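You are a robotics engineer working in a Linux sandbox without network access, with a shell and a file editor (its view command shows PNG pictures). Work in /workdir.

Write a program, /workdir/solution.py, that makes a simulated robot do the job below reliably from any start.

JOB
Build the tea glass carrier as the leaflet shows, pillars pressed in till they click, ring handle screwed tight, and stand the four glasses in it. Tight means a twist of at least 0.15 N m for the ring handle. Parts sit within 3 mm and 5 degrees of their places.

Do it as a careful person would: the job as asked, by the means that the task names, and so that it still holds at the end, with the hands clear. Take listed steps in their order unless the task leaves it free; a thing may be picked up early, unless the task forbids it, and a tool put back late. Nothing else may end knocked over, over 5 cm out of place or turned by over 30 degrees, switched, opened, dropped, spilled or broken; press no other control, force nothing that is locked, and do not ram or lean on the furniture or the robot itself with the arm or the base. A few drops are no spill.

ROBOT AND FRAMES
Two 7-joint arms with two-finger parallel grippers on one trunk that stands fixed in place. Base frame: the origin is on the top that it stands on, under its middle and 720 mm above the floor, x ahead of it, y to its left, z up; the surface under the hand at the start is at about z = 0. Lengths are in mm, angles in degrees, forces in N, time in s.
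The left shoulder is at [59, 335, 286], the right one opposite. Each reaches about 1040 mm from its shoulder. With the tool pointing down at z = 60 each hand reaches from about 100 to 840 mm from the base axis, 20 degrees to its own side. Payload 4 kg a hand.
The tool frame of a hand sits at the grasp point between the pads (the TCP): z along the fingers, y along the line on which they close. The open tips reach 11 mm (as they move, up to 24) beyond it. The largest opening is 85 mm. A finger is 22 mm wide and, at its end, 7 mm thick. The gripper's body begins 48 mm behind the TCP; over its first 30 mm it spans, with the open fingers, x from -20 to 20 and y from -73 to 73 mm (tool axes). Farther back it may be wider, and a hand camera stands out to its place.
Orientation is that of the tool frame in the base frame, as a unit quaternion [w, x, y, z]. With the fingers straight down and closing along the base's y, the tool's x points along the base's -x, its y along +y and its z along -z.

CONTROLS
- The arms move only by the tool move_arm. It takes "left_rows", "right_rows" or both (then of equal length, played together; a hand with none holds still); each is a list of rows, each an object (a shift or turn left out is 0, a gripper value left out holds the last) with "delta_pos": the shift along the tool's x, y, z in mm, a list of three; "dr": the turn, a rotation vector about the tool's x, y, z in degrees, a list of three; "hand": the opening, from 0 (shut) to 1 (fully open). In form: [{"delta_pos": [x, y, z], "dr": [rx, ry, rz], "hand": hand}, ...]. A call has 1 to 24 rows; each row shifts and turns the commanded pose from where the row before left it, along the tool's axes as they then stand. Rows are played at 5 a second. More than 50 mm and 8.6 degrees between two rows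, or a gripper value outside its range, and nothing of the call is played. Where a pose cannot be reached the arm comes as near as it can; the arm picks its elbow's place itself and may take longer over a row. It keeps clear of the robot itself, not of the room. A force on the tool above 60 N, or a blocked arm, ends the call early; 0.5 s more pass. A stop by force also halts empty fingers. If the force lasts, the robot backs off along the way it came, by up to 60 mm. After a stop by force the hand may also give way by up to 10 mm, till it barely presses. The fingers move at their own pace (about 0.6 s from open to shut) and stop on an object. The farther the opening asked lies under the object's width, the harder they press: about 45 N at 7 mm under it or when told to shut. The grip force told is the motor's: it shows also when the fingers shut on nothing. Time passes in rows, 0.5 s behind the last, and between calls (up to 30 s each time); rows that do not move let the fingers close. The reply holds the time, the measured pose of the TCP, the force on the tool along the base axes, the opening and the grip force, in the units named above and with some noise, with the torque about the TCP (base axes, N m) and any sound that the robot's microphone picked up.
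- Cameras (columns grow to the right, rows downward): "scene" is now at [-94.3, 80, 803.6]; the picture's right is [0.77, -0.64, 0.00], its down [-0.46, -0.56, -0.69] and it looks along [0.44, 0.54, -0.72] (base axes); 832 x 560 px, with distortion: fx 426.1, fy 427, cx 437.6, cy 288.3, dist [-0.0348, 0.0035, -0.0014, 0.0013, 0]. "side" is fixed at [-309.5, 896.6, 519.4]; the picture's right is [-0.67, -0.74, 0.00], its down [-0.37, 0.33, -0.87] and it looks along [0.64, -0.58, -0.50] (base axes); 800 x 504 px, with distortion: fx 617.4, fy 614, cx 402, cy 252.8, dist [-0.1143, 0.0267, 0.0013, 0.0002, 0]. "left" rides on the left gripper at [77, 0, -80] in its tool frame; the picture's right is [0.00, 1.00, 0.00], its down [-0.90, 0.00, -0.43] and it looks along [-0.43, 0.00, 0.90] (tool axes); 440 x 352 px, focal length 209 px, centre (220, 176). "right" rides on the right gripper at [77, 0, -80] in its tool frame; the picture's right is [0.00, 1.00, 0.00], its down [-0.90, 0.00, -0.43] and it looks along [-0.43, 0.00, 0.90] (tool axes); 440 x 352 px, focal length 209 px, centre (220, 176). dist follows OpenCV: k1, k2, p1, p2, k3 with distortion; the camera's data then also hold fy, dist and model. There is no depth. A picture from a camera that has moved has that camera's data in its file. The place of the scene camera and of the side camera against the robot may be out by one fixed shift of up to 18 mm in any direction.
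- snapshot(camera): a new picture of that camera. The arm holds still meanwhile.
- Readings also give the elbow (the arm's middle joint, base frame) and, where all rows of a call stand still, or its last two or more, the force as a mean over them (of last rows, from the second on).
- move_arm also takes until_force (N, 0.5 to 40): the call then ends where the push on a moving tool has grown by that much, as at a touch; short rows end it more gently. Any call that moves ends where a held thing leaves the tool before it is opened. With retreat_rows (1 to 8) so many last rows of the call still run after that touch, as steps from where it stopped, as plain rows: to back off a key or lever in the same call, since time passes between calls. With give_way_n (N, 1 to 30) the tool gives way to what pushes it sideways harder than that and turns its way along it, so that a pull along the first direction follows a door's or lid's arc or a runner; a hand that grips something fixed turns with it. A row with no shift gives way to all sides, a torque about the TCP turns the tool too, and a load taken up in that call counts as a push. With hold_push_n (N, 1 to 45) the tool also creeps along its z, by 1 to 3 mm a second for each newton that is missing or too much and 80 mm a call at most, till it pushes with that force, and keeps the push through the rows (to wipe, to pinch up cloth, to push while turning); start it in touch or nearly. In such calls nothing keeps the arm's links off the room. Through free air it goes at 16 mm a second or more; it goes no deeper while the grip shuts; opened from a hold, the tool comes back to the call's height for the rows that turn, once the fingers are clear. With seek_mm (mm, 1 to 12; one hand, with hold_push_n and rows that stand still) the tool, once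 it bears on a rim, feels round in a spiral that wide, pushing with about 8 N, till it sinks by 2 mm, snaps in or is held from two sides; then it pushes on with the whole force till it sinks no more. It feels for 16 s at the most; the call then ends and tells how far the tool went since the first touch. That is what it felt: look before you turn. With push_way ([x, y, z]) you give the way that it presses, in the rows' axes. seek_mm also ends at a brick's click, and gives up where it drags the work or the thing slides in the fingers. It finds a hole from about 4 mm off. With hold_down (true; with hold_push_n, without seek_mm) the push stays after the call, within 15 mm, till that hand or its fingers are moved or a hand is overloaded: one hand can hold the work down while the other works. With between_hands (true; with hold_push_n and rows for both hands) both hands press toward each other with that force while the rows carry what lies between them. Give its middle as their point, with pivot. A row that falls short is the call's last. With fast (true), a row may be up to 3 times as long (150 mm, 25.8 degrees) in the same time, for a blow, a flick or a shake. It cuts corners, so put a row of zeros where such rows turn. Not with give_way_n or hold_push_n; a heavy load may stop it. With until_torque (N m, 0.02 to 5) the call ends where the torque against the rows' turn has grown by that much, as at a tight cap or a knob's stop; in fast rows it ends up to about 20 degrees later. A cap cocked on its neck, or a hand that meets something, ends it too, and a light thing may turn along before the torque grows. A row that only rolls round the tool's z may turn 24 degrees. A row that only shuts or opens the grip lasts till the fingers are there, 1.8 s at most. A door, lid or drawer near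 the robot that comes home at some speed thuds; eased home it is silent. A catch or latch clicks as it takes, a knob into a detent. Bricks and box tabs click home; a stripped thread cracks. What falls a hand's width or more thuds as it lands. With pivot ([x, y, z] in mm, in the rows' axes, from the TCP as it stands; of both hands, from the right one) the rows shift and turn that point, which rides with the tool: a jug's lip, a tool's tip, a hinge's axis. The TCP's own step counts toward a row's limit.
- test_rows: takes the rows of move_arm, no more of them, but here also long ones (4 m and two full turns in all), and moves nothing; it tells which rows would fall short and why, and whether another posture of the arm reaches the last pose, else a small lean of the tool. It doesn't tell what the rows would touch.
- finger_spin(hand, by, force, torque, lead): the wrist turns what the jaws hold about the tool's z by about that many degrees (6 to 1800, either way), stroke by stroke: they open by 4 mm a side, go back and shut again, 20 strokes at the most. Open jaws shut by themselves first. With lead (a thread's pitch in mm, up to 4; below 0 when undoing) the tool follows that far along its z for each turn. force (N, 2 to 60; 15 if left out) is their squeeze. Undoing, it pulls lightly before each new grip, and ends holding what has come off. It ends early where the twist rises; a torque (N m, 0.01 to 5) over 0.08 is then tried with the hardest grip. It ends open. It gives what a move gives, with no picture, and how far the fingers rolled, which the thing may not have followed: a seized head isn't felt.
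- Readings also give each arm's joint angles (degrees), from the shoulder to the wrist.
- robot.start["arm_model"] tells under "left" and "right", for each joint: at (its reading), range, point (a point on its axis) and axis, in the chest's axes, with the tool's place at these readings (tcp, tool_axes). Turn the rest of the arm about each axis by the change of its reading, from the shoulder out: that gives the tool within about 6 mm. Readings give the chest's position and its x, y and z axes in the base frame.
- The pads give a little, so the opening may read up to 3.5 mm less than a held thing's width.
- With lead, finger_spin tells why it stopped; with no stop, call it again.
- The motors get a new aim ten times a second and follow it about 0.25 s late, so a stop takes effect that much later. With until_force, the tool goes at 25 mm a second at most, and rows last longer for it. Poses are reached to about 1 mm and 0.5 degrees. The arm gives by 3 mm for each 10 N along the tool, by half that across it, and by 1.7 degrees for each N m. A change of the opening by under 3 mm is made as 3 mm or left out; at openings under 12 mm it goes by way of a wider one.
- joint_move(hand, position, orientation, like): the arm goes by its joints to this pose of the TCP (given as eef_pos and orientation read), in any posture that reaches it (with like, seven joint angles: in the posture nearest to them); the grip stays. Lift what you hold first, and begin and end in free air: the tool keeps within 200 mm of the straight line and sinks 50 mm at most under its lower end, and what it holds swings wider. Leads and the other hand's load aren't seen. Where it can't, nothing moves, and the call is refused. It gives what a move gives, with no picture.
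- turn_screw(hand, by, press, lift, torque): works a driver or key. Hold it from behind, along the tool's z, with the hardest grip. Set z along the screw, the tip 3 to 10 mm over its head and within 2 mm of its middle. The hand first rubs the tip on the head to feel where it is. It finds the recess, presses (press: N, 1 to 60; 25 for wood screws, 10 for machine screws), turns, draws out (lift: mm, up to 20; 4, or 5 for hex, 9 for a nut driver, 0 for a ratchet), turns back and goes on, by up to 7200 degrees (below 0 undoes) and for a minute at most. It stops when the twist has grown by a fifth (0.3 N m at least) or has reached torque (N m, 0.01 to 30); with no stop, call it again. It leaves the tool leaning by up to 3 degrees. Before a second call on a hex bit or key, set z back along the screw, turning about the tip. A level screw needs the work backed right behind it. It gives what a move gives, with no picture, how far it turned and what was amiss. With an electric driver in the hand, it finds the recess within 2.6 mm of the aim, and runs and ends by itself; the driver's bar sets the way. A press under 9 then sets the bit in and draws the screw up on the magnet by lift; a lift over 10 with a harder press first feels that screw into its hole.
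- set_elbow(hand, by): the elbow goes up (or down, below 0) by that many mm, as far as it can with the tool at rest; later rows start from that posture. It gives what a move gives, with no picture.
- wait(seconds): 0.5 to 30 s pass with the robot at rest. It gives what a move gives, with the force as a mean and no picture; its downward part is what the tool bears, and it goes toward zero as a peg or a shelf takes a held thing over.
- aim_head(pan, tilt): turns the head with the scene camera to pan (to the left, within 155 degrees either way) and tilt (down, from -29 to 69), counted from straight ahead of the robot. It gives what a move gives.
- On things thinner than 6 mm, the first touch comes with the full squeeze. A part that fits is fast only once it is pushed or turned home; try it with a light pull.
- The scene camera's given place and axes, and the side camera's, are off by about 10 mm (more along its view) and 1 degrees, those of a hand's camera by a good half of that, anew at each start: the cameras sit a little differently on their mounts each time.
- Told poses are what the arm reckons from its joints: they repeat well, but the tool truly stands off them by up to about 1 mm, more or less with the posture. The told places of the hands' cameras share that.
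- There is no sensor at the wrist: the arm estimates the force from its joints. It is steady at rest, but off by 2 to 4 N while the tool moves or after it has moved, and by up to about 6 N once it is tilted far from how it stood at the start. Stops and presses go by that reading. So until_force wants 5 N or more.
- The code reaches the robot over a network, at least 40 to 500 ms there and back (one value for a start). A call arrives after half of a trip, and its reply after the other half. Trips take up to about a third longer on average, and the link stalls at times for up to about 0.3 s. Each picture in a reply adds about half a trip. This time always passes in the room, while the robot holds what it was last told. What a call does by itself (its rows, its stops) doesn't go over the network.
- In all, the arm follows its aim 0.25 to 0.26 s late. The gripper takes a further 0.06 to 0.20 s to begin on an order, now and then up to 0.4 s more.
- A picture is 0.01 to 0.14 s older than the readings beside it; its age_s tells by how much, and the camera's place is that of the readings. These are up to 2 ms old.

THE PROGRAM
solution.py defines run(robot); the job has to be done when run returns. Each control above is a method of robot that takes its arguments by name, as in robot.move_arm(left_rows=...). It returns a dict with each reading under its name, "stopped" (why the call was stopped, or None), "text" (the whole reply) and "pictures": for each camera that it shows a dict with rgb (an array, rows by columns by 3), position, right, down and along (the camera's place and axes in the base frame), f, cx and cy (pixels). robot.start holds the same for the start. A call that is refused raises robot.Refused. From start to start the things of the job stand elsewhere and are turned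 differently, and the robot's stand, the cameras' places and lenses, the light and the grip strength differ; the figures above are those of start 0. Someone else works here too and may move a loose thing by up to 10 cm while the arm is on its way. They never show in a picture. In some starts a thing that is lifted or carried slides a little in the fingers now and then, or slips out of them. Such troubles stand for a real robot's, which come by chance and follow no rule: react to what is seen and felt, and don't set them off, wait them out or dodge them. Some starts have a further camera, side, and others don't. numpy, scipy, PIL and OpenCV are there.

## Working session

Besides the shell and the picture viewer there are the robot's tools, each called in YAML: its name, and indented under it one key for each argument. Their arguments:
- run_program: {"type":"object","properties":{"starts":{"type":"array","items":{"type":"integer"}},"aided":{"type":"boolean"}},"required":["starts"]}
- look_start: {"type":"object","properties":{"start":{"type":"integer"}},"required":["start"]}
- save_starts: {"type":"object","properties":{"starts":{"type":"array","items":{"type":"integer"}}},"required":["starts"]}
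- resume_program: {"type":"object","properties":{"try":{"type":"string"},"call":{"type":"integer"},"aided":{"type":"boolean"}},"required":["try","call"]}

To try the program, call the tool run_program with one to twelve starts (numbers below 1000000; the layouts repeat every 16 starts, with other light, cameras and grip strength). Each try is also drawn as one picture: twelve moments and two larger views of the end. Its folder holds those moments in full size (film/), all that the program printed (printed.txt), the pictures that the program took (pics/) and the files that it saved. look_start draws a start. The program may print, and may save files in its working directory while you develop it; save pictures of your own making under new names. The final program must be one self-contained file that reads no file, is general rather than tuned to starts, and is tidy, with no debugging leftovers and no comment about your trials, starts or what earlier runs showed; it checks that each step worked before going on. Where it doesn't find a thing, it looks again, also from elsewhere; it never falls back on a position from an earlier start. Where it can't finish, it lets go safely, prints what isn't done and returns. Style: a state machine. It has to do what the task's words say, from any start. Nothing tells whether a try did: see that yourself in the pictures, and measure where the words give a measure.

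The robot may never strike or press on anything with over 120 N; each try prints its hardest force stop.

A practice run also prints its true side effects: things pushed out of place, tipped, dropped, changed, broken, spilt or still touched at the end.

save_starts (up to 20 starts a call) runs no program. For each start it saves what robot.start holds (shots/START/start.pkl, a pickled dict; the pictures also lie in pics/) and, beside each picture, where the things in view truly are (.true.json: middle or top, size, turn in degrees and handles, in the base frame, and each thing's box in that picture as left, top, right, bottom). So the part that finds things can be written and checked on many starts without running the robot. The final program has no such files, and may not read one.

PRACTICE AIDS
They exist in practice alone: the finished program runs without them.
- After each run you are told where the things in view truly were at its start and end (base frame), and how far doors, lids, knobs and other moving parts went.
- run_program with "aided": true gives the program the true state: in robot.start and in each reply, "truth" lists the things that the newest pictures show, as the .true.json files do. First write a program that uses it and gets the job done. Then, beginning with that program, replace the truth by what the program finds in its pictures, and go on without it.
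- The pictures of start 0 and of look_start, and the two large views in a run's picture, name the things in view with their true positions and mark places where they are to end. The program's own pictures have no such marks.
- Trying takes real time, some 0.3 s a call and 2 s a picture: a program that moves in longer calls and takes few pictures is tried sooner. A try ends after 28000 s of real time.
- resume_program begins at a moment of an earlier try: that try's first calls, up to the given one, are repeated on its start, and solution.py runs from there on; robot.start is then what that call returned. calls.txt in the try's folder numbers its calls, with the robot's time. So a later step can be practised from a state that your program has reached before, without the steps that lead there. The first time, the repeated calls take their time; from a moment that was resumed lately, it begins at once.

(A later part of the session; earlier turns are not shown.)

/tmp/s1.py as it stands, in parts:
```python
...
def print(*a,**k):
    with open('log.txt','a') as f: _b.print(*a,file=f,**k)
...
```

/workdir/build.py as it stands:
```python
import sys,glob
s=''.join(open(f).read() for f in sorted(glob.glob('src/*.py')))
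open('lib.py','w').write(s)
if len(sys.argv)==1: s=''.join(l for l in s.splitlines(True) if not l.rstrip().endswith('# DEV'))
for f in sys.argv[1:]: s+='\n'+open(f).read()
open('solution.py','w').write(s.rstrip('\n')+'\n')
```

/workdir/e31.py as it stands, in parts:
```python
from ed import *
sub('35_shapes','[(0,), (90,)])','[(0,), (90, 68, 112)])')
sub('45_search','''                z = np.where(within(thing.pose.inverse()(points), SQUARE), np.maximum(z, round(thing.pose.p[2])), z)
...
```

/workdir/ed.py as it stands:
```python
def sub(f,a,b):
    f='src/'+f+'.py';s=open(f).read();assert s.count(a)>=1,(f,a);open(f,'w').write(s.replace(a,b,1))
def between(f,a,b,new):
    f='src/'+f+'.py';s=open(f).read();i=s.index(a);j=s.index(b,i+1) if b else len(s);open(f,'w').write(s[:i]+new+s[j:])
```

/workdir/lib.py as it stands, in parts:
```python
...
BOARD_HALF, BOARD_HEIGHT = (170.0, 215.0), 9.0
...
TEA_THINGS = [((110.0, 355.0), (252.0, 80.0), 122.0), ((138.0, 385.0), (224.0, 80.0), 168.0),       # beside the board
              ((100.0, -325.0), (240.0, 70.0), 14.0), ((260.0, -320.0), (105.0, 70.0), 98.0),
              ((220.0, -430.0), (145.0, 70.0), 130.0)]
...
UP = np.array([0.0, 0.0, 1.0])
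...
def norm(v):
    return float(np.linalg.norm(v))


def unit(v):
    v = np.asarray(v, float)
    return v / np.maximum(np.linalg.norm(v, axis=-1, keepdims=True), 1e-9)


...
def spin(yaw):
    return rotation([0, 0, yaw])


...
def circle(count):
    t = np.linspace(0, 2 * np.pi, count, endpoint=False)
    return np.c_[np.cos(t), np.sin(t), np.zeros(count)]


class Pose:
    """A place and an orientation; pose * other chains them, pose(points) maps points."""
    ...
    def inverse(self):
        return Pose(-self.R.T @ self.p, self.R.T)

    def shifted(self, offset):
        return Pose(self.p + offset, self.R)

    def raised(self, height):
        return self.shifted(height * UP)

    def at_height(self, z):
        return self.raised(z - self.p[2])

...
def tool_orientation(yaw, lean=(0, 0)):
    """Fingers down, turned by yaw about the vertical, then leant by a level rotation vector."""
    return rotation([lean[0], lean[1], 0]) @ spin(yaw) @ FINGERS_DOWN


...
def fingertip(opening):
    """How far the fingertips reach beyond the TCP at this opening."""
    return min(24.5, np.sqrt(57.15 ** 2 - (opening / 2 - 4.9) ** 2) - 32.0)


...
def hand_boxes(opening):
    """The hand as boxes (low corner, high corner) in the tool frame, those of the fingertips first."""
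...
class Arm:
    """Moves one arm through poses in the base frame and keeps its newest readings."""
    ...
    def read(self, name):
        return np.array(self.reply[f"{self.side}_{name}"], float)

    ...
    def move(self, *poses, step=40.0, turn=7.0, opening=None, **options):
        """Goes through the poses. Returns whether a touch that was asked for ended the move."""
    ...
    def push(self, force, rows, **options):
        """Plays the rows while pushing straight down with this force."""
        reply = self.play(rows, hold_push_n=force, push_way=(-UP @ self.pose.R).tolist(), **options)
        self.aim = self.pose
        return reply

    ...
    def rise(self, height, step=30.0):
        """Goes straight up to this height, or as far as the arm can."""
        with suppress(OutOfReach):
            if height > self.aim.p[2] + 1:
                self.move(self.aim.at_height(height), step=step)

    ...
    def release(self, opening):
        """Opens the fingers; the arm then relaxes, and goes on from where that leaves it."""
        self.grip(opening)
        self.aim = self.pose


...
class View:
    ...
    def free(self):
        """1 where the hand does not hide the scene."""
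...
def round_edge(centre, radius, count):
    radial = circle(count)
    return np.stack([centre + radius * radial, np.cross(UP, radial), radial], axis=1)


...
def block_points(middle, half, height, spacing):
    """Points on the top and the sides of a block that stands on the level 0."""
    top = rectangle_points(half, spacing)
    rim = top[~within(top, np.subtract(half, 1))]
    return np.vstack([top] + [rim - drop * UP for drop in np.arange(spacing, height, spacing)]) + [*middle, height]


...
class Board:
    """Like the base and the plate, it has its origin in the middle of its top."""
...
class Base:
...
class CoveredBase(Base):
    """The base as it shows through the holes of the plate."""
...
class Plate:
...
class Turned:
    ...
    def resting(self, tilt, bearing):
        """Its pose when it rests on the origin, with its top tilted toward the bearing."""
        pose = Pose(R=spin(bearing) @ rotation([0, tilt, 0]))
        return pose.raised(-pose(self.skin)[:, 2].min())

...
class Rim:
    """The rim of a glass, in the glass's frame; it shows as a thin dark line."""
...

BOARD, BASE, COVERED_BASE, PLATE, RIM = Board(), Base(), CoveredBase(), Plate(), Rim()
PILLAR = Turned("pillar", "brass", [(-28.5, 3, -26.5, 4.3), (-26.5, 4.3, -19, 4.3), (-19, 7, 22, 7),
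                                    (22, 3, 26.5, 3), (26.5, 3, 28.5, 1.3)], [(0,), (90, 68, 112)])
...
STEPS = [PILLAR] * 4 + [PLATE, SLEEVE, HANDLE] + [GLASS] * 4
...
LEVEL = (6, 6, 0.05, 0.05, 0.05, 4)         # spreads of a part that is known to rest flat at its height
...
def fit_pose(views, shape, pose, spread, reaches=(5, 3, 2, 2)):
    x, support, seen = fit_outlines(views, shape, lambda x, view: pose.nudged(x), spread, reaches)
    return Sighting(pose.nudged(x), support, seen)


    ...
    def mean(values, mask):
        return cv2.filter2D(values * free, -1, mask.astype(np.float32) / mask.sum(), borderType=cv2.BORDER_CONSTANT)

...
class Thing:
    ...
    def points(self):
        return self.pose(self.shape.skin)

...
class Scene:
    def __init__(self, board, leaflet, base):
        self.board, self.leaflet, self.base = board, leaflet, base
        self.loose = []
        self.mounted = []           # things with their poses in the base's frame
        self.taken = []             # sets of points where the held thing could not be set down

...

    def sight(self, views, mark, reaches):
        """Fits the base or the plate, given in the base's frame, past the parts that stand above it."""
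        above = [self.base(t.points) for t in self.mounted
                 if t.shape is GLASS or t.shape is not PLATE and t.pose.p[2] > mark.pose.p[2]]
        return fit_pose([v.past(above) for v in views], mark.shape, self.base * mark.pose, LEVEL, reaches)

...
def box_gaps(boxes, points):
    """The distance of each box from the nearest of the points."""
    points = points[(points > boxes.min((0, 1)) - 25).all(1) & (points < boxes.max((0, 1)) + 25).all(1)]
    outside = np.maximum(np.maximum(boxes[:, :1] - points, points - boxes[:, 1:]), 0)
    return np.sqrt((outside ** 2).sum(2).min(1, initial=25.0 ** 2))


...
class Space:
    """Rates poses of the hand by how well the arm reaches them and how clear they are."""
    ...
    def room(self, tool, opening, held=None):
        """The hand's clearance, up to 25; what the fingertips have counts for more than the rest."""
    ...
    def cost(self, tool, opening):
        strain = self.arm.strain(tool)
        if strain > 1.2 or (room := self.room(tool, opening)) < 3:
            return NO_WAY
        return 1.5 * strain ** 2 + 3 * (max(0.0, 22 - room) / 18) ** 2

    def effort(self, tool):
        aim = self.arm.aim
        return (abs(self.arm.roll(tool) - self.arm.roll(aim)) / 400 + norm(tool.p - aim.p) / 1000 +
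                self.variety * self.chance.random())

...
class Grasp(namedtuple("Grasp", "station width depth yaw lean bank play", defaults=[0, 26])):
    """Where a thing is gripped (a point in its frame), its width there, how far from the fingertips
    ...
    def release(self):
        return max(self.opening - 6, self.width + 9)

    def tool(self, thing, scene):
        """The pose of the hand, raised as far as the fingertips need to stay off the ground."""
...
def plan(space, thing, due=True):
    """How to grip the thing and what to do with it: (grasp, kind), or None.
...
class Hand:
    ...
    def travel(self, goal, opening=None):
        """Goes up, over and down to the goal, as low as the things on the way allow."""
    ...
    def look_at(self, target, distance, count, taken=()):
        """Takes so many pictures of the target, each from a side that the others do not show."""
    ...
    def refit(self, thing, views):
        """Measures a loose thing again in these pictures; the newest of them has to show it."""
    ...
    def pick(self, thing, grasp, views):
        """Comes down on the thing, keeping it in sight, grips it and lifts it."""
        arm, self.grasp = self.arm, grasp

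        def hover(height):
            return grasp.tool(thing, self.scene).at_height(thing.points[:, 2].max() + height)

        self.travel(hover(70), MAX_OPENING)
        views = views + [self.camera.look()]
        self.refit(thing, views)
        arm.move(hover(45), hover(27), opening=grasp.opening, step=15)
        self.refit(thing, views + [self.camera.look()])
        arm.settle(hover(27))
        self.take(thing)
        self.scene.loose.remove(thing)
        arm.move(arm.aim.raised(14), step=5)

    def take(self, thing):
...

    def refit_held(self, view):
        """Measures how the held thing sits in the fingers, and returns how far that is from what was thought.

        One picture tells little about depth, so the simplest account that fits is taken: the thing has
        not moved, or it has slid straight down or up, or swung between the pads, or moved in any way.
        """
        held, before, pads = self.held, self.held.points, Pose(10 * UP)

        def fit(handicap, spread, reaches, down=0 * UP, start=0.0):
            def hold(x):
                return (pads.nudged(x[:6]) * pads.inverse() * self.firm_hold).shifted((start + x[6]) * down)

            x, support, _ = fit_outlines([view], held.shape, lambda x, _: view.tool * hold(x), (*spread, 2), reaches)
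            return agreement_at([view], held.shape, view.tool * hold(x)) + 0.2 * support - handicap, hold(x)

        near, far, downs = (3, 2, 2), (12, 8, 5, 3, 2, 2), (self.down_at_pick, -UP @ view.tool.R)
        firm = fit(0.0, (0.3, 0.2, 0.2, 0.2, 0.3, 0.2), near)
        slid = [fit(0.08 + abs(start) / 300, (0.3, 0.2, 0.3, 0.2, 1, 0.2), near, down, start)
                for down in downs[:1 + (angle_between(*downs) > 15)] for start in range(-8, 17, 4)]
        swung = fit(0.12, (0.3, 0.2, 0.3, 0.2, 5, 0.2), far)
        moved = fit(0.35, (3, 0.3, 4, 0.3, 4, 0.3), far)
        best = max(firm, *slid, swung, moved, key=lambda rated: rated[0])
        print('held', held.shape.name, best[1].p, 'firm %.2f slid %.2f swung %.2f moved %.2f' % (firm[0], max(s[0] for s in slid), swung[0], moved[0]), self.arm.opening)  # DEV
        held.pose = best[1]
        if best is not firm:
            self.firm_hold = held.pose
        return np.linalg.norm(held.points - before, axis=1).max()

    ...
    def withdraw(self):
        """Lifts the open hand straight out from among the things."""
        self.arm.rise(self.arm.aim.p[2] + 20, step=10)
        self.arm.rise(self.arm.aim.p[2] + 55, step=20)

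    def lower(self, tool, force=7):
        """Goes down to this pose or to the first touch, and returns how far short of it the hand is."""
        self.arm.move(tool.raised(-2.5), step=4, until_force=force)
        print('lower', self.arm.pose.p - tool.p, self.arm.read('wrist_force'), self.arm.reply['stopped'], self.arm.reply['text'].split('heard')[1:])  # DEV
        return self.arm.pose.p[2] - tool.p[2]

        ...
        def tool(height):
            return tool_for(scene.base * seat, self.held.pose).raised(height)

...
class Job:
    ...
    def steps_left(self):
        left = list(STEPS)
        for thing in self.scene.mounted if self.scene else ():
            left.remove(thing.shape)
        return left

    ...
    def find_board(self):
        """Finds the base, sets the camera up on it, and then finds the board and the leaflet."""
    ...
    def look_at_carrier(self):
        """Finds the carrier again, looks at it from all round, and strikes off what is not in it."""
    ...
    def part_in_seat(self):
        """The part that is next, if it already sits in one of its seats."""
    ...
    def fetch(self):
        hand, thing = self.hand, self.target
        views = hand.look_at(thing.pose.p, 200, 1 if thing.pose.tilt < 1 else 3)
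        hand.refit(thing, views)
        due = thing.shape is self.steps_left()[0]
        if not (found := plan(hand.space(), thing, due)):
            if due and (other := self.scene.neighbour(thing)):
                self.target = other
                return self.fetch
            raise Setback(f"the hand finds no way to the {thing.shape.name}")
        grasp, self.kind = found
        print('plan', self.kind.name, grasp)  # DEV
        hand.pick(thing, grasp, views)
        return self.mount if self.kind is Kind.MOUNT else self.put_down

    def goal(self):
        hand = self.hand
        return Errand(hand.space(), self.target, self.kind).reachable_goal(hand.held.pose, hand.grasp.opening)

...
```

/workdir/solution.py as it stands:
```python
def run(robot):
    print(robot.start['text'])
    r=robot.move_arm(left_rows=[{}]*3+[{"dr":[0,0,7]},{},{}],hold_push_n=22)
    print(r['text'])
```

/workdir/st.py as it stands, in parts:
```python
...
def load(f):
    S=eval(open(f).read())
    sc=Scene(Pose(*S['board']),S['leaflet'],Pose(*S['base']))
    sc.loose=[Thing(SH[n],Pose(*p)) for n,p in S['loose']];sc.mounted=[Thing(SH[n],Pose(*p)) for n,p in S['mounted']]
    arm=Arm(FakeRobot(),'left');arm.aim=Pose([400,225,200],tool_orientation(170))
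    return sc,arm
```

```bash
cd /workdir && cat > o48.py <<'E'
import json,glob,numpy as np,collections
np.set_printoptions(precision=1,suppress=True,linewidth=200)
S=collections.defaultdict(list)
for d in sorted(glob.glob('shots/*')):
    T=[]
    for f in glob.glob(d+'/pics/*.true.json'): T+=json.load(open(f))['things']
    B=[t for t in T if 'teal' in t['name']]
    if not B: continue
    b=np.array(B[0]['centre'])*[1,1,0]+[93,0,0]
    for t in T:
        if t['name'] in('tea glass','brass pillar','ring handle','red sleeve'): continue
        p=np.array(t['centre'])-b
        S[(t['name'],round(p[0]/30),round(p[1]/30))].append((p,t.get('size'),t.get('yaw')))
for k,v in sorted(S.items()):
    P=np.array([a[0] for a in v]);print(k[0],len(v),P.mean(0),P.std(0),v[0][1],v[0][2])
E
python3 o48.py; python3 - <<'E'
import glob,pickle,numpy as np,collections
np.set_printoptions(precision=1,suppress=True,linewidth=200)
S=collections.defaultdict(list)
for r in sorted(glob.glob('/workdir/runs/043*'))+sorted(glob.glob('/workdir/runs/041*')):
    b=None
    for f in sorted(glob.glob(r+'/view*.pkl'))[:18]:
        T=pickle.load(open(f,'rb'))['truth'] or []
        if b is None:
            B=[t for t in T if 'teal' in t['name']]
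            if not B: continue
            b=np.array(B[0]['centre'])*[1,1,0]+[93,0,0]
        for t in T:
            if t['name'] in('tea glass','brass pillar','ring handle','red sleeve'): continue
            p=np.array(t['centre'])-b
            S[(t['name'],round(p[0]/30),round(p[1]/30))].append((p,t.get('size'),t.get('yaw')))
for k,v in sorted(S.items()):
    P=np.array([a[0] for a in v]);print(k[0],len(v),P.mean(0),P.std(0),v[0][1],v[0][2])
E
```

```text
carrier base 4 [87.  0. 73.] [0. 0. 0.] [150.0, 150.0, 127.0] -90.0
milk jug 16 [ 138. -425.   50.] [0. 0. 0.] [115.0, 75.0, 100.0] 60.0
mixture packet 4 [141. 495. 108.] [0. 0. 0.] [96.0, 136.0, 47.0] 178.0
mug 92 [-28. 357. 124.] [0. 0. 0.] [98.0, 68.0, 80.0] -114.0
mug 104 [ 41. 350. 124.] [0. 0. 0.] [98.0, 68.0, 80.0] -128.0
peanut packet 8 [208. 485. 128.] [0. 0. 0.] [84.0, 148.0, 28.0] -91.0
saucer 8 [ -67. -330.    9.] [0. 0. 0.] [135.0, 133.0, 18.0] -90.0
serving tray 64 [108. 425. 100.] [0. 0. 0.] [277.0, 478.0, 40.0] -90.0
sugar bowl lid 24 [ 208. -300.   76.] [0. 0. 0.] [78.0, 78.0, 36.0] -90.0
tea bag 4 [  40. -550.    4.] [0. 0. 0.] [46.0, 54.0, 7.0] 24.0
tea bag 8 [ 118. -550.    4.] [0. 0. 0.] [46.0, 54.0, 7.0] -70.0
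tea cup 96 [130.9 356.  116. ] [0.3 0.  0. ] [95.0, 70.0, 64.0] -97.0
tea cup 92 [205.  348.1 116. ] [0.  0.3 0. ] [95.0, 70.0, 64.0] -92.0
teal hole plate 112 [-93.   0.  22.] [0. 0. 0.] [150.0, 150.0, 6.0] -90.0
teapot lid 8 [ 309. -438.  110.] [0. 0. 0.] [73.0, 73.0, 34.0] 70.0
teaspoon 16 [  38. -335.    7.] [0. 0. 0.] [140.0, 29.0, 14.0] 93.0
teaspoon 8 [  78. -335.    7.] [0. 0. 0.] [140.0, 29.0, 14.0] 86.0
zip bag 4 [204. 486. 112.] [0. 0. 0.] None None
carrier base 340 [87.  0. 73.] [0. 0. 0.] [150.0, 150.0, 127.0] -90.0
glass carrier leaflet 7 [313.  -9. 133.] [0. 0. 0.] [420.0, 193.0, 265.0] -90.0
glass carrier leaflet 185 [322.5  -0.7 133. ] [1.1 1.6 0. ] [420.0, 193.0, 265.0] -90.0
low stool 2 [130. 430.  40.] [0. 0. 0.] [358.0, 452.0, 80.0] -97.0
mesh napkin holder 22 [ 328. -275.   49.] [0. 0. 0.] [80.0, 80.0, 98.0] -90.0
milk jug 52 [ 138. -425.   50.] [0. 0. 0.] [115.0, 75.0, 100.0] 60.0
mug 143 [-28. 357. 124.] [0. 0. 0.] [98.0, 68.0, 80.0] -114.0
mug 172 [ 41. 350. 124.] [0. 0. 0.] [98.0, 68.0, 80.0] -128.0
pale parts board 283 [ 0.  0. 11.] [0. 0. 0.] [430.0, 340.0, 21.0] -90.0
paper napkin 81 [-16.5 474.1  91. ] [0.5 0.3 1.2] None None
saucer 34 [ -67. -495.    9.] [0. 0. 0.] [135.0, 133.0, 18.0] -90.0
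saucer 65 [ -67. -330.    9.] [0. 0. 0.] [135.0, 133.0, 18.0] -90.0
serving tray 36 [108. 425. 100.] [0. 0. 0.] [277.0, 478.0, 40.0] -90.0
sugar bowl 80 [ 208. -300.   33.] [0. 0. 0.] [89.0, 89.0, 65.0] -90.0
sugar bowl lid 173 [ 208. -300.   76.] [0. 0. 0.] [78.0, 78.0, 36.0] -90.0
tea bag 121 [  40. -550.    4.] [0. 0. 0.] [46.0, 54.0, 7.0] 24.0
tea bag 19 [ 118. -550.    4.] [0. 0. 0.] [46.0, 54.0, 7.0] -70.0
tea cup 124 [130.8 356.  116. ] [0.4 0.  0. ] [95.0, 70.0, 64.0] -97.0
tea cup 65 [205.  348.2 116. ] [0.  0.4 0. ] [95.0, 70.0, 64.0] -92.0
teal hole plate 432 [-93.   0.  22.] [0. 0. 0.] [150.0, 150.0, 6.0] -90.0
teaspoon 75 [  38. -335.    7.] [0. 0. 0.] [140.0, 29.0, 14.0] 93.0
teaspoon 81 [  78. -335.    7.] [0. 0. 0.] [140.0, 29.0, 14.0] 86.0
```

```bash
cd /workdir && cat t_drop2.py; cat simlite.py | head -60; cat o43.py | head -40; grep -n "TEA_THINGS" src/*.py; grep -n -B1 -A12 "def twist" src/60_hand.py
```

```text
# ---- drop stress test
_DROP={}; _PEND=[None]
_tr=Hand.travel
def _tr2(self,goal,opening=None):
    _LAST['hand']=self
    if self.held and _DROP.get(self.held.shape.name):
        k=_DROP[self.held.shape.name].pop(0)
        if k: _PEND[0]=k
    try: return _tr(self,goal,opening)
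    finally: _PEND[0]=None
Hand.travel=_tr2
_pl3=Arm.play
def _pl4(self,rows,**o):
    if _PEND[0] is not None and self.side=='left':
        k=_PEND[0]
        if k<len(rows):
            _PEND[0]=None;w=self.opening
            rows=rows[:k+3];rows[k]=dict(rows[k],hand=min(1,(w+10)/85))
            _pl3(self,rows);print('DROPPED',_LAST['hand'].held.shape.name,self.pose.p)
            _pl3(self,[{'hand':max(0,(w-12)/85)}]);self.aim=self.pose
            raise Setback('dropped on purpose')
        _PEND[0]-=len(rows)
    return _pl3(self,rows,**o)
Arm.play=_pl4
_ch2=Job.choose
def _ch3(self):
    if len(self.scene.mounted)>=_STOP: return self.finish
    return _ch2(self)
_ch3.__name__='choose';Job.choose=_ch3
_STOP=12
def run(robot):
    rng=np.random.default_rng(int(np.asarray(robot.start['pictures']['left']['rgb']).sum())%100000)
    r=lambda:int(rng.integers(2,10))
    _DROP.update({'ring handle':[0]*int(rng.integers(0,3))+[int(rng.integers(1,6))],'glass':[0]*int(rng.integers(0,4))+[r()]});print(_DROP)
    Job(robot).run()
# offline planner check with a scene made from the truth of a survey run
from o2 import *
import pickle
class FakeRobot:
    Refused=RuntimeError
    def __init__(s,n): s.start=pickle.load(open(f'shots/{n}/start.pkl','rb'))
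def scene_of(r):
    cam,V=ld(r)
    s,board=spot(V[0],BOARD,9);board=fit_pose(V[:1],BOARD,board,LEVEL,(8,5,3,2)).pose
    sc=Scene(board,leaflet_foot(V[0],board),fit_pose(V[:7],BASE,spot(V[0],BASE,29)[1],LEVEL).pose);sc.loose.append(Thing(PLATE,fit_pose([V[0],V[12]],PLATE,spot(V[0],PLATE,25)[1],LEVEL,(10,6,3,2)).pose))
    for sh in (PILLAR,SLEEVE,HANDLE,GLASS): sc.find(V,sh,board.p,340,STEPS.count(sh))
    return (board.p,board.R),sc.leaflet,(sc.base.p,sc.base.R),[(t.shape.name,t.pose.p,t.pose.R) for t in sc.loose]
SH={s.name:s for s in STEPS}
def get(r):
    f=f'scene_{r}.pkl'
    if not os.path.exists(f): pickle.dump(scene_of(r),open(f,'wb'))
    b,l,ba,T=pickle.load(open(f,'rb'));sc=Scene(Pose(*b),l,Pose(*ba));sc.loose=[Thing(SH[n],Pose(p,R)) for n,p,R in T];return sc
Arm.can_reach=lambda *a:True
import lib;lib.print=lambda *a:LOG.append(a);LOG=[]
if __name__=='__main__':
  for r in [r for r in RUNS if r.split('start')[1] in sys.argv[1:]]:
    sc=get(r);arm=Arm(FakeRobot(int(r.split('start')[1])%16),'left');arm.aim=Pose([400,225,200],tool_orientation(170));print(r,len(sc.loose))
    for sh in STEPS:
        th=max([t for t in sc.loose if t.shape is sh],key=lambda t:t.upright)
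        for k in range(4):
            t=time.time();p=plan(Space(arm,sc,0),th)
            if not p: print('  NO PLAN',sh.name,th.pose.p,LOG[-2:]);break
            g,kind=p;tool=g.tool(th,sc);hold=tool.inverse()*th.pose;c=LOG[-1][2];sc.loose.remove(th);goal=Errand(Space(arm,sc,0),sh,kind).best_goal(hold,g.opening)[1];sc.loose.append(th);t2=goal*hold.inverse()
            if c>2 or kind!=Kind.MOUNT or time.time()-t>2: print('  %s %s (%d,%d) c%.1f lean %d roll %d>%d bite %.1f -> (%d,%d) %.0fs'%(sh.name[:5],kind.name,*th.pose.p[:2],c,g.lean,arm.roll(tool),arm.roll(t2),g.bite(th,tool),*goal.p[:2],time.time()-t))
            th.pose=goal
            if kind==Kind.MOUNT:break
        sc.loose.remove(th);sc.mounted.append(Thing(sh,sc.base.inverse()*th.pose))
from vw import *
import lib,builtins
lib.print=lambda *a,**k:None
r='runs/037_start4015';S=eval(open(r+'/state10_2.txt').read())
F=sorted(glob.glob(r+'/view*.pkl'));V=[view(f) for f in F[11:45]];V=[v for v in V if v.d['t']<1060]
SH={s.name:s for s in STEPS}
for n in (15,len(V)):
    sc=Scene(Pose(*S['board']),S['leaflet'],Pose(*S['base']));sc.mounted=[Thing(SH[n],Pose(*p)) for n,p in S['mounted']]
    t=time.time();sc.search(V[:n]);builtins.print(n,time.time()-t)
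    for t in sc.loose: builtins.print(t.shape.name,t.pose.p,round(t.pose.tilt),round(t.score,3))
src/10_core.py:26:TEA_THINGS = [((110.0, 355.0), (252.0, 80.0), 122.0), ((138.0, 385.0), (224.0, 80.0), 168.0),       # beside the board
src/45_search.py:129:        fixed += [block_points(*block, 17) - BOARD_HEIGHT * UP for block in TEA_THINGS]
src/45_search.py:219:        return (any(within(local - [*middle, 0], half).mean() > 0.3 for middle, half, _ in TEA_THINGS) or
259-
260:    def twist(self, angle, push):
261-        """Turns what the fingers hold to the right while pushing down; returns whether it has come tight."""
262-        arm, count = self.arm, int(np.clip(np.ceil(angle / 10), 1, Arm.ROWS_PER_CALL - 3))
263-        reply = arm.push(push, [{}] * 3 + [{"dr": [0, 0, angle / count]}] * count, until_torque=TIGHT)
264-        print('twist', arm.pose.p, arm.read('wrist_force'), arm.read('moment'), arm.opening, round(arm.roll(arm.pose)), (reply['stopped'] or '')[:50])  # DEV
265-        if not reply["stopped"] and arm.read("moment")[2] < 0.7 * TIGHT:
266-            return False
267-        arm.push(push, [{}, {}, {"dr": [0, 0, 7]}, {}, {}])
268-        print('proof', arm.pose.p, arm.read('wrist_force'), arm.read('moment'), arm.opening, round(arm.roll(arm.pose)))  # DEV
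269-        return arm.read("moment")[2] > TIGHT
270-
271-
```

```bash
cd /workdir && python3 - <<'E'
from ed import sub
sub('60_hand','''        """Turns what the fingers hold to the right while pushing down; returns whether it has come tight."""
        arm, count = self.arm, int(np.clip(np.ceil(angle / 10), 1, Arm.ROWS_PER_CALL - 3))
''','''        """Turns what the fingers hold to the right while pushing down; returns whether it has come tight.

        It is tight when the twist stops the stroke, and a further small turn either reads well above
        the strokes that ran freely or pries the fingers apart.
        """
        arm, count = self.arm, int(np.clip(np.ceil(angle / 10), 1, Arm.ROWS_PER_CALL - 3))
        width = arm.opening
''')
sub('60_hand','''        if not reply["stopped"] and arm.read("moment")[2] < 0.7 * TIGHT:
            return False
''','''        if not reply["stopped"]:
            self.free_twists.append(arm.read("moment")[2])
            return False
''')
sub('60_hand','''        return arm.read("moment")[2] > TIGHT
''','''        return arm.read("moment")[2] - np.median(self.free_twists or TIGHT) > TIGHT or arm.opening > width + 0.7
''')
sub('60_hand','until_torque=TIGHT)','until_torque=TIGHT + 0.05)')
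sub('60_hand','''TIGHT = 0.45                        # the twist, in N m, that has to be read; the reading may be 0.3 too high''',
'''TIGHT = 0.4                         # the twist, in N m, that has to be read; the reading scatters by about 0.1''')
sub('60_hand','''        self.variety = 0.0

''','''        self.variety = 0.0
        self.free_twists = []           # readings of the twist with no load, which show its offset

''')
sub('10_core','''TEA_THINGS = [((110.0, 355.0), (252.0, 80.0), 122.0), ((138.0, 385.0), (224.0, 80.0), 168.0),       # beside the board
              ((100.0, -325.0), (240.0, 70.0), 14.0), ((260.0, -320.0), (105.0, 70.0), 98.0),
              ((220.0, -430.0), (145.0, 70.0), 130.0)]
''','''TEA_THINGS = [((110.0, 355.0), (252.0, 80.0), 122.0), ((138.0, 385.0), (224.0, 80.0), 168.0),       # beside the board
              ((58.0, -335.0), (38.0, 72.0), 14.0), ((260.0, -320.0), (105.0, 68.0), 98.0),
              ((220.0, -430.0), (145.0, 70.0), 130.0)]
SAUCER_PLACE, SAUCER_RADIUS, SAUCER_HEIGHT = (-67.0, -330.0), 68.0, 18.0
''')
E
grep -n -A12 "def obstacles" src/45_search.py; grep -n -A8 "def mimics_glass" src/45_search.py
```

```text
123:    def obstacles(self, without=None):
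124-        leaflet = Pose([self.leaflet, 0, -BOARD_HEIGHT], rotation([0, LEAFLET_LEAN - 90, 0]))
125-        ledges = np.vstack([rectangle_edge(BOARD_HALF, 70)[:, 0]] +
126-                           [block_points(*block, 8) for block in [RACK] + RAILS])
127-        fixed = [ledges - 1.5 * UP,         # the fingertips may skim over these
128-                 leaflet(rectangle_points((LEAFLET_LENGTH / 2, LEAFLET_HALF_WIDTH), 11) + [LEAFLET_LENGTH / 2, 0, 0])]
129-        fixed += [block_points(*block, 17) - BOARD_HEIGHT * UP for block in TEA_THINGS]
130-        things = [t.points for t in self.things() if t is not without]
131-        return np.vstack([self.board(np.vstack(fixed))] + things + self.taken)
132-
133-    def seats(self, shape, step=15):
134-        """The free places of this part, as poses in the base's frame."""
135-        places = {PILLAR: SOCKET_OFFSET * SIDES + (PILLAR.half - PIN_LENGTH) * UP, PLATE: [PLATE_LEVEL * UP],
215:    def mimics_glass(self, thing):
216-        """Whether what was taken for a loose glass is one of the tea things, or a hole in the plate."""
217-        local = self.board.inverse()(thing.points)
218-        plates = [t.pose.inverse()(thing.pose.p) for t in self.things() if t.shape is PLATE]
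219-        return (any(within(local - [*middle, 0], half).mean() > 0.3 for middle, half, _ in TEA_THINGS) or
220-                (thing.upright or thing.upended) and any(within(place, SQUARE) for place in plates))
221-
222-    def fits_in(self, thing):
223-        """Whether a thing could really rest like this."""
```

```bash
cd /workdir && python3 - <<'E'
from ed import sub
sub('45_search','''        fixed += [block_points(*block, 17) - BOARD_HEIGHT * UP for block in TEA_THINGS]
        things''','''        tea_things = [block_points(middle, half, height, 17 if height > 50 else 7) for middle, half, height in TEA_THINGS]
        saucer = [(SAUCER_RADIUS - 2.2 * drop) * circle(64) + [*SAUCER_PLACE, SAUCER_HEIGHT - 1 - drop]
                  for drop in range(0, 16, 3)]
        fixed += [points - BOARD_HEIGHT * UP for points in tea_things + saucer]
        things''')
sub('45_search','''    def seats(self, shape, step=15):''','''    def way_out(self, thing):
        """The level shift that takes a thing out from under the saucer's rim."""
        nearest = min((thing.points - self.board([*SAUCER_PLACE, 0])) * [1, 1, 0], key=norm)
        overlap = SAUCER_RADIUS + 3 - norm(nearest)
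        return unit(nearest) * overlap * (0 < overlap < 30)

    def seats(self, shape, step=15):''')
sub('45_search','''half).mean() > 0.3 for middle, half, _ in TEA_THINGS) or
''','''half).mean() > 0.3 for middle, half, _ in TEA_THINGS) or
                norm(local.mean(0)[:2] - SAUCER_PLACE) < SAUCER_RADIUS + 10 or
''')
sub('60_hand','''        arm.move(arm.aim.raised(14), step=5)
''','''        free = arm.aim.shifted(self.scene.way_out(thing))
        arm.move(free, free.raised(14), step=5)
''')
E
python3 build.py devlib.py; awk 'length>120' lib.py | grep -v DEV
cat > o49.py <<'E'
import sys,time,pickle,numpy as np,lib
from lib import *
from multiprocessing import Pool
np.set_printoptions(precision=1,suppress=True,linewidth=200)
lib.print=lambda *a,**k:None
class FakeRobot:
    Refused=RuntimeError
    def __init__(s,n): s.start=pickle.load(open(f'shots/{n}/start.pkl','rb'))
Arm.can_reach=lambda *a:True
SH={s.name:s for s in STEPS}
def scene(run,n=0):
    S=eval(open(f'runs/{run}/state{n:02d}.txt').read())
    sc=Scene(Pose(*S['board']),S['leaflet'],Pose(*S['base']));sc.loose=[Thing(SH[n],Pose(*p)) for n,p in S['loose']];sc.mounted=[Thing(SH[n],Pose(*p)) for n,p in S['mounted']]
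    return sc
def one(a):
    run,bearing,rel,depth=a
    sc=scene(run);sc.loose.remove(next(t for t in sc.loose if t.shape is PILLAR))
    arm=Arm(FakeRobot(int(run.split('start')[1])%16),'left');arm.aim=Pose([400,225,200],tool_orientation(170))
    c=sc.board([*SAUCER_PLACE,-9]);out=spin(bearing)[:,0]
    for r in np.arange(110,40,-0.5):
        pose=PILLAR.resting(90,bearing+rel).shifted(c+r*out)
        ax=pose(np.linspace(-19,22,12)[:,None]*UP)
        if np.linalg.norm((ax-c)[:,:2],axis=1).min()<depth: break
    t=Thing(PILLAR,pose);sc.loose.append(t);t0=time.time();p=plan(Space(arm,sc,0),t)
    return '%s b%d rel%d d%d r%.0f'%(run[9:],bearing,rel,depth,r)+(' NONE' if not p else ' %s st%.0f w%d yaw%d lean%d bank%d'%(p[1].name,p[0].station[2],p[0].width,p[0].yaw,p[0].lean,p[0].bank))+' %.0fs'%(time.time()-t0)
if __name__=='__main__':
    A=[(run,b,rel,d) for run in ('043_start6016','043_start6002') for b in (90,120) for rel in (90,70,110,50,130,20,160) for d in (68,62)]
    with Pool(4) as P:
        for s in P.imap(one,A): print(s,flush=True)
E
nproc; time python3 o49.py
```

```text
        tea_things = [block_points(middle, half, height, 17 if height > 50 else 7) for middle, half, height in TEA_THINGS]
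2
6016 b90 rel90 d68 r68 LAY st0 w57 yaw90 lean10 bank0 2s
6016 b90 rel90 d62 r62 LAY st0 w14 yaw0 lean-10 bank7 1s
6016 b90 rel70 d68 r72 NONE 1s
6016 b90 rel70 d62 r66 NONE 1s
6016 b90 rel110 d68 r72 NONE 1s
6016 b90 rel110 d62 r66 NONE 1s
6016 b90 rel50 d68 r78 NONE 1s
6016 b90 rel50 d62 r72 NONE 1s
6016 b90 rel130 d68 r80 NONE 2s
6016 b90 rel130 d62 r74 NONE 2s
6016 b90 rel20 d68 r86 LAY st0 w14 yaw0 lean-10 bank0 2s
6016 b90 rel20 d62 r80 LAY st0 w14 yaw0 lean-10 bank7 1s
6016 b90 rel160 d68 r88 LAY st0 w14 yaw180 lean-20 bank0 2s
6016 b90 rel160 d62 r82 LAY st0 w14 yaw180 lean-10 bank-7 1s
6016 b120 rel90 d68 r68 NONE 1s
6016 b120 rel90 d62 r62 LAY st0 w14 yaw0 lean-10 bank7 1s
6016 b120 rel70 d68 r72 NONE 1s
6016 b120 rel70 d62 r66 NONE 1s
6016 b120 rel110 d68 r72 NONE 2s
6016 b120 rel110 d62 r66 NONE 2s
6016 b120 rel50 d68 r78 NONE 1s
6016 b120 rel50 d62 r72 NONE 1s
6016 b120 rel130 d68 r80 NONE 1s
6016 b120 rel130 d62 r74 NONE 2s
6016 b120 rel20 d68 r86 LAY st0 w14 yaw0 lean-10 bank0 1s
6016 b120 rel20 d62 r80 LAY st0 w14 yaw0 lean-10 bank7 1s
6016 b120 rel160 d68 r88 LAY st0 w14 yaw180 lean-20 bank0 1s
6016 b120 rel160 d62 r82 LAY st0 w14 yaw180 lean-10 bank-7 1s
6002 b90 rel90 d68 r68 LAY st0 w57 yaw270 lean-10 bank0 2s
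6002 b90 rel90 d62 r62 LAY st0 w14 yaw0 lean0 bank7 1s
6002 b90 rel70 d68 r72 NONE 1s
6002 b90 rel70 d62 r66 NONE 1s
6002 b90 rel110 d68 r72 NONE 2s
6002 b90 rel110 d62 r66 NONE 1s
6002 b90 rel50 d68 r78 NONE 1s
6002 b90 rel50 d62 r72 NONE 1s
6002 b90 rel130 d68 r80 NONE 1s
6002 b90 rel130 d62 r74 NONE 2s
6002 b90 rel20 d68 r86 LAY st0 w14 yaw0 lean-10 bank0 1s
6002 b90 rel20 d62 r80 LAY st0 w14 yaw0 lean-10 bank7 1s
6002 b90 rel160 d68 r88 LAY st0 w14 yaw180 lean0 bank0 1s
6002 b90 rel160 d62 r82 LAY st0 w14 yaw180 lean-10 bank7 1s
6002 b120 rel90 d68 r68 NONE 2s
6002 b120 rel90 d62 r62 LAY st0 w14 yaw180 lean0 bank7 1s
6002 b120 rel70 d68 r72 NONE 2s
6002 b120 rel70 d62 r66 NONE 1s
6002 b120 rel110 d68 r72 NONE 2s
6002 b120 rel110 d62 r66 NONE 2s
6002 b120 rel50 d68 r78 NONE 2s
6002 b120 rel50 d62 r72 NONE 2s
6002 b120 rel130 d68 r80 NONE 2s
6002 b120 rel130 d62 r74 NONE 1s
6002 b120 rel20 d68 r86 LAY st0 w14 yaw0 lean-10 bank0 1s
6002 b120 rel20 d62 r80 LAY st0 w14 yaw0 lean-10 bank7 1s
6002 b120 rel160 d68 r88 LAY st0 w14 yaw180 lean-10 bank0 1s
6002 b120 rel160 d62 r82 LAY st0 w14 yaw180 lean-10 bank7 1s
real	0m19.713s
user	0m37.298s
sys	0m0.778s
```

```bash
cd /workdir && cat > o50.py <<'E'
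from o49 import *
sc=scene('043_start6002');arm=Arm(FakeRobot(2),'left');arm.aim=Pose([400,225,200],tool_orientation(170))
c=sc.board([*SAUCER_PLACE,-9]);t=Thing(PILLAR,PILLAR.resting(90,180).shifted(c+[0,62,0]))
g=Grasp(0*UP,14,8,0,0,7,18);tool=g.tool(t,sc);sp=Space(arm,sc,0)
print(t.pose.p,tool.p,tool.R,sp.room(tool,g.opening),box_gaps(hand_boxes(g.opening),tool.inverse()(sp.points)))
print(hand_boxes(g.opening)[:4]);P=tool.inverse()(sp.points);print(P[np.argsort(np.linalg.norm(P-[0,0,20],axis=1))[:40]])
E
python3 o50.py
```

```text
[274.3 -43.    7. ] [274.3 -41.   28. ] [[ 1.  -0.  -0. ]
 [-0.  -1.  -0.1]
 [ 0.   0.1 -1. ]] 3.849464056002816 [ 1.5 12.1  6.1 10.7 25.  25.  25.  24.9 20.6 20.3 25.  25.  25.  25.  25. ]
[[[-11.   16.   16.1]
  [ 11.   24.   24.1]]

 [[-11.  -24.   16.1]
  [ 11.  -16.   24.1]]

 [[-11.   16.  -13.9]
  [ 11.   30.   16.1]]

 [[-11.  -30.  -13.9]
  [ 11.  -16.   16.1]]]
[[  0.2   0.9  14.3]
 [  0.2   7.1  18. ]
 [ -5.8   1.2  14.3]
 [  6.2   1.2  14.3]
 [ -5.2   7.3  18.1]
 [  5.6   7.3  18.1]
 [  0.2  -5.3  10.5]
 [ -6.4  -5.   10.5]
 [  6.9  -5.   10.5]
 [-11.8   2.   14.4]
 [-10.5   8.1  18.2]
 [  0.2  13.3  21.8]
 [ 12.2   2.1  14.4]
 [ 10.9   8.1  18.2]
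 [ -4.6  13.5  21.8]
 [  4.9  13.5  21.8]
 [-13.   -4.1  10.6]
 [ 13.5  -4.   10.6]
 [ -9.2  14.1  21.9]
 [  9.6  14.2  21.9]
 [-15.7   9.4  18.3]
 [ 16.1   9.5  18.3]
 [-17.6   3.4  14.6]
 [ 18.    3.6  14.6]
 [  0.1  19.4  25.6]
 [-13.8  15.3  22.1]
 [ -3.9  19.6  25.6]
 [  4.2  19.6  25.6]
 [ 14.2  15.4  22.1]
 [-19.5  -2.5  10.8]
 [ 20.   -2.3  10.8]
 [ -8.   20.2  25.7]
 [  8.3  20.3  25.7]
 [-20.8  11.1  18.5]
 [ 21.2  11.3  18.6]
 [-23.3   5.4  14.8]
 [ 23.7   5.6  14.8]
 [-18.3  16.8  22.3]
 [-11.9  21.2  25.8]
 [ 12.2  21.3  25.8]]
```

```bash
cd /workdir && python3 - <<'E'
from ed import sub
sub('45_search','''        tea_things = [block_points(middle, half, height, 17 if height > 50 else 7) for middle, half, height in TEA_THINGS]
        saucer = [(SAUCER_RADIUS - 2.2 * drop) * circle(64) + [*SAUCER_PLACE, SAUCER_HEIGHT - 1 - drop]
                  for drop in range(0, 16, 3)]
        fixed += [points - BOARD_HEIGHT * UP for points in tea_things + saucer]
        things = [t.points for t in self.things() if t is not without]
''','''        fixed += [block_points(middle, half, height, 17 if height > 50 else 7) - BOARD_HEIGHT * UP
                  for middle, half, height in TEA_THINGS]
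        things = [t.points for t in self.things() + [self.saucer] if t is not without]
''')
sub('45_search','''    def way_out(self, thing):
        """The level shift that takes a thing out from under the saucer's rim."""
        nearest = min((thing.points - self.board([*SAUCER_PLACE, 0])) * [1, 1, 0], key=norm)
        overlap = SAUCER_RADIUS + 3 - norm(nearest)
        return unit(nearest) * overlap * (0 < overlap < 30)

''','')
sub('45_search','''                norm(local.mean(0)[:2] - SAUCER_PLACE) < SAUCER_RADIUS + 10 or
''','''                norm((thing.pose.p - self.saucer.pose.p)[:2]) < SAUCER.radius + 10 or
''')
sub('45_search','''        self.loose = []
''','''        self.saucer = Thing(SAUCER, board * Pose(SAUCER_PLACE))
        self.loose = []
''')
sub('45_search','''    def sight(self, views, mark, reaches):''','''    def at_saucer(self, thing):
        """Whether a thing has rolled under the saucer's rim, or too near it for a finger to get between."""
        return cdist(thing.points[:, :2], [self.saucer.pose.p[:2]]).min() < SAUCER.radius + 16

    def refit_saucer(self, views):
        sighting = fit_pose(views, SAUCER, self.saucer.pose, LEVEL, (20, 14, 8, 4, 2))
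        print('saucer', sighting.pose.p, sighting.pose.p - self.saucer.pose.p, sighting.support, sighting.seen)  # DEV
        if sighting.support > 0.4:
            self.saucer.pose = sighting.pose

    def sight(self, views, mark, reaches):''')
sub('60_hand','''        free = arm.aim.shifted(self.scene.way_out(thing))
        arm.move(free, free.raised(14), step=5)
''','''        arm.move(arm.aim.raised(14), step=5)
''')
sub('60_hand','''    def refit_held(self, view):''','''    def drag(self, point, shift):
        """Presses the shut fingers lightly on this point of a flat thing, and draws it aside."""
        arm, space = self.arm, self.space()
        tools = [Pose(point + fingertip(0) * UP, tool_orientation(yaw)) for yaw in range(0, 360, 30)]
        tool = min(tools, key=lambda tool: space.cost(tool.raised(40), 0) + space.effort(tool))
        self.travel(tool.raised(40), 0)
        self.lower(tool)
        print('drag', arm.pose.p, arm.read('wrist_force'))  # DEV
        arm.push(6, [{}] * 2 + [{"delta_pos": (shift @ arm.pose.R / 8).tolist()}] * 8)
        print('dragged', arm.pose.p, arm.read('wrist_force'))  # DEV
        self.withdraw()

    def refit_held(self, view):''')
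sub('10_core','''SAUCER_PLACE, SAUCER_RADIUS, SAUCER_HEIGHT = (-67.0, -330.0), 68.0, 18.0
''','''SAUCER_PLACE = (-67.0, -330.0, 9.0)
''')
sub('35_shapes','''BOARD, BASE, COVERED_BASE, PLATE, RIM = Board(), Base(), CoveredBase(), Plate(), Rim()''','''class Saucer:
    """The saucer beside the pillars' rack, with its origin in the middle of its rim."""
    measure, radius = "light", 67.0
    skin = np.vstack([r * circle(int(r) + 1) for r in np.linspace(0, radius, 11)] + [55 * circle(50) - 8 * UP])

    def outline(self, eye):
        return round_edge(0 * UP, self.radius, 48)


BOARD, BASE, COVERED_BASE, PLATE, RIM, SAUCER = Board(), Base(), CoveredBase(), Plate(), Rim(), Saucer()''')
sub('70_job','''        hand.refit(thing, views)
        due =''','''        hand.refit(thing, views)
        if self.scene.at_saucer(thing) and not self.scene.saucer.moves:
            return self.shift_saucer
        due =''')
sub('70_job','''    def goal(self):''','''    def shift_saucer(self):
        """Draws the saucer a little way off the part that has rolled against it."""
        hand, scene, saucer = self.hand, self.scene, self.scene.saucer
        scene.refit_saucer(hand.look_at(saucer.pose.p, 240, 2))
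        shift = 30 * unit((saucer.pose.p - self.target.pose.p) * [1, 1, 0])
        hand.drag(saucer.pose.at_height(0).p, shift)
        saucer.pose, saucer.moves = saucer.pose.shifted(shift), 1
        scene.refit_saucer(hand.look_at(saucer.pose.p, 240, 2))
        return self.fetch

    def goal(self):''')
E
cat > t_sauc.py <<'E'
def run(robot):
    import pickle
    robot.start.setdefault('arm_model',_MODEL)
    job=Job(robot);job.hand=None
    def begin():
        job.arm.release(85);job.arm.rise(250)
        job.find_board()
        job.look_at_carrier()
        while job.steps_left() and (part:=job.part_in_seat()): job.scene.mounted.append(part);print('found seated',part.shape.name)
        return job.survey
    job.make_room=begin
    ch=Job.choose
    def choose(self):
        if len(self.scene.mounted)>=4: return self.finish
        return ch(self)
    Job.choose=choose
    job.run()
E
python3 - <<'E'
s=eval(open('/workdir/runs/043_start6016/state00.txt').read())
t=open('/workdir/t_sauc.py').read();open('/workdir/t_sauc.py','w').write('_MODEL=%r\n'%s['model']+t)
E
python3 build.py devlib.py t_sauc.py; awk 'length>120' lib.py | grep -v DEV; sed -n 385,420p runs/044_start7008/calls.txt | tr '\n' ';'
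```

```text
385 548.1 s test_rows;386 551.1 s move_arm;387 551.2 s snapshot;388 551.4 s test_rows;389 553.8 s move_arm;390 553.9 s snapshot;391 554.1 s test_rows;392 556.7 s move_arm;393 564.6 s joint_move;394 567.1 s move_arm;395 569.4 s move_arm;396 569.4 s snapshot;397 570.9 s move_arm;398 571.8 s move_arm;399 573.0 s move_arm;400 574.4 s move_arm;401 576.0 s move_arm;402 579.0 s move_arm;403 579.1 s snapshot;404 579.8 s test_rows;405 582.0 s move_arm;406 582.1 s snapshot;407 582.3 s test_rows;408 584.5 s move_arm;409 584.6 s snapshot;410 584.8 s test_rows;411 585.8 s move_arm;412 588.6 s move_arm;413 588.7 s snapshot;414 588.9 s test_rows;415 591.3 s move_arm;416 591.4 s snapshot;417 591.7 s test_rows;418 592.7 s move_arm;419 594.7 s move_arm;420 594.8 s snapshot;
```

resume_program:
  try: "044_start7008"
  call: 420
  aided: true

```text
start 7008: the program ran to its end; ended at 999 s after 266 calls; force stops 0; side effects: none; picture: runs/046_start7008/film.png
truly, at the start (base frame, mm): teal hole plate middle [249.0, 425.0, 22.0], turned -90.0 degrees; red sleeve middle [504.0, 252.0, 34.0], turned 98.0 degrees; tea glass middle [107.0, 595.0, 23.0], turned 92.0 degrees; tea glass middle [309.0, 605.0, 52.0], turned 90.0 degrees; tea glass middle [384.0, 580.0, 52.0], turned -90.0 degrees; tea glass middle [551.0, 562.0, 44.0], turned -165.0 degrees; brass pillar middle [217.0, 307.0, 41.0], turned -90.0 degrees; brass pillar middle [217.0, 252.0, 41.0], turned -90.0 degrees; brass pillar middle [272.0, 307.0, 41.0], turned -90.0 degrees; brass pillar middle [272.0, 252.0, 41.0], turned -90.0 degrees; ring handle middle [397.0, 287.0, 18.0], turned -47.0 degrees; carrier base middle [429.0, 425.0, 73.0], turned -90.0 degrees; milk jug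 middle [480.0, 0.0, 50.0], turned 60.0 degrees; sugar bowl lid middle [550.0, 125.0, 76.0], turned -90.0 degrees; teaspoon middle [380.0, 90.0, 7.0], turned 93.0 degrees; teaspoon middle [420.0, 90.0, 7.0], turned 86.0 degrees
truly, at the end (base frame, mm): teal hole plate middle [249.0, 425.0, 22.0], turned -90.0 degrees; red sleeve middle [504.0, 252.0, 34.0], turned 98.0 degrees; tea glass middle [107.0, 595.0, 23.0], turned 92.0 degrees; tea glass middle [309.0, 605.0, 52.0], turned 90.0 degrees; tea glass middle [384.0, 580.0, 52.0], turned -90.0 degrees; tea glass middle [551.0, 562.0, 44.0], turned -165.0 degrees; brass pillar middle [365.0, 426.0, 49.0], turned 43.0 degrees; brass pillar middle [429.0, 361.0, 49.0], turned 163.0 degrees; brass pillar middle [430.0, 489.0, 49.0], turned -46.0 degrees; brass pillar middle [493.0, 425.0, 49.0], turned -64.0 degrees; ring handle middle [397.0, 287.0, 18.0], turned -47.0 degrees; carrier base middle [429.0, 425.0, 73.0], turned -90.0 degrees; glass carrier leaflet middle [665.0, 425.0, 133.0], turned -90.0 degrees; sugar bowl lid middle [550.0, 125.0, 76.0], turned -90.0 degrees; pale parts board middle [342.0, 425.0, 11.0], turned -90.0 degrees; sugar bowl middle [550.0, 125.0, 33.0], turned -90.0 degrees
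```

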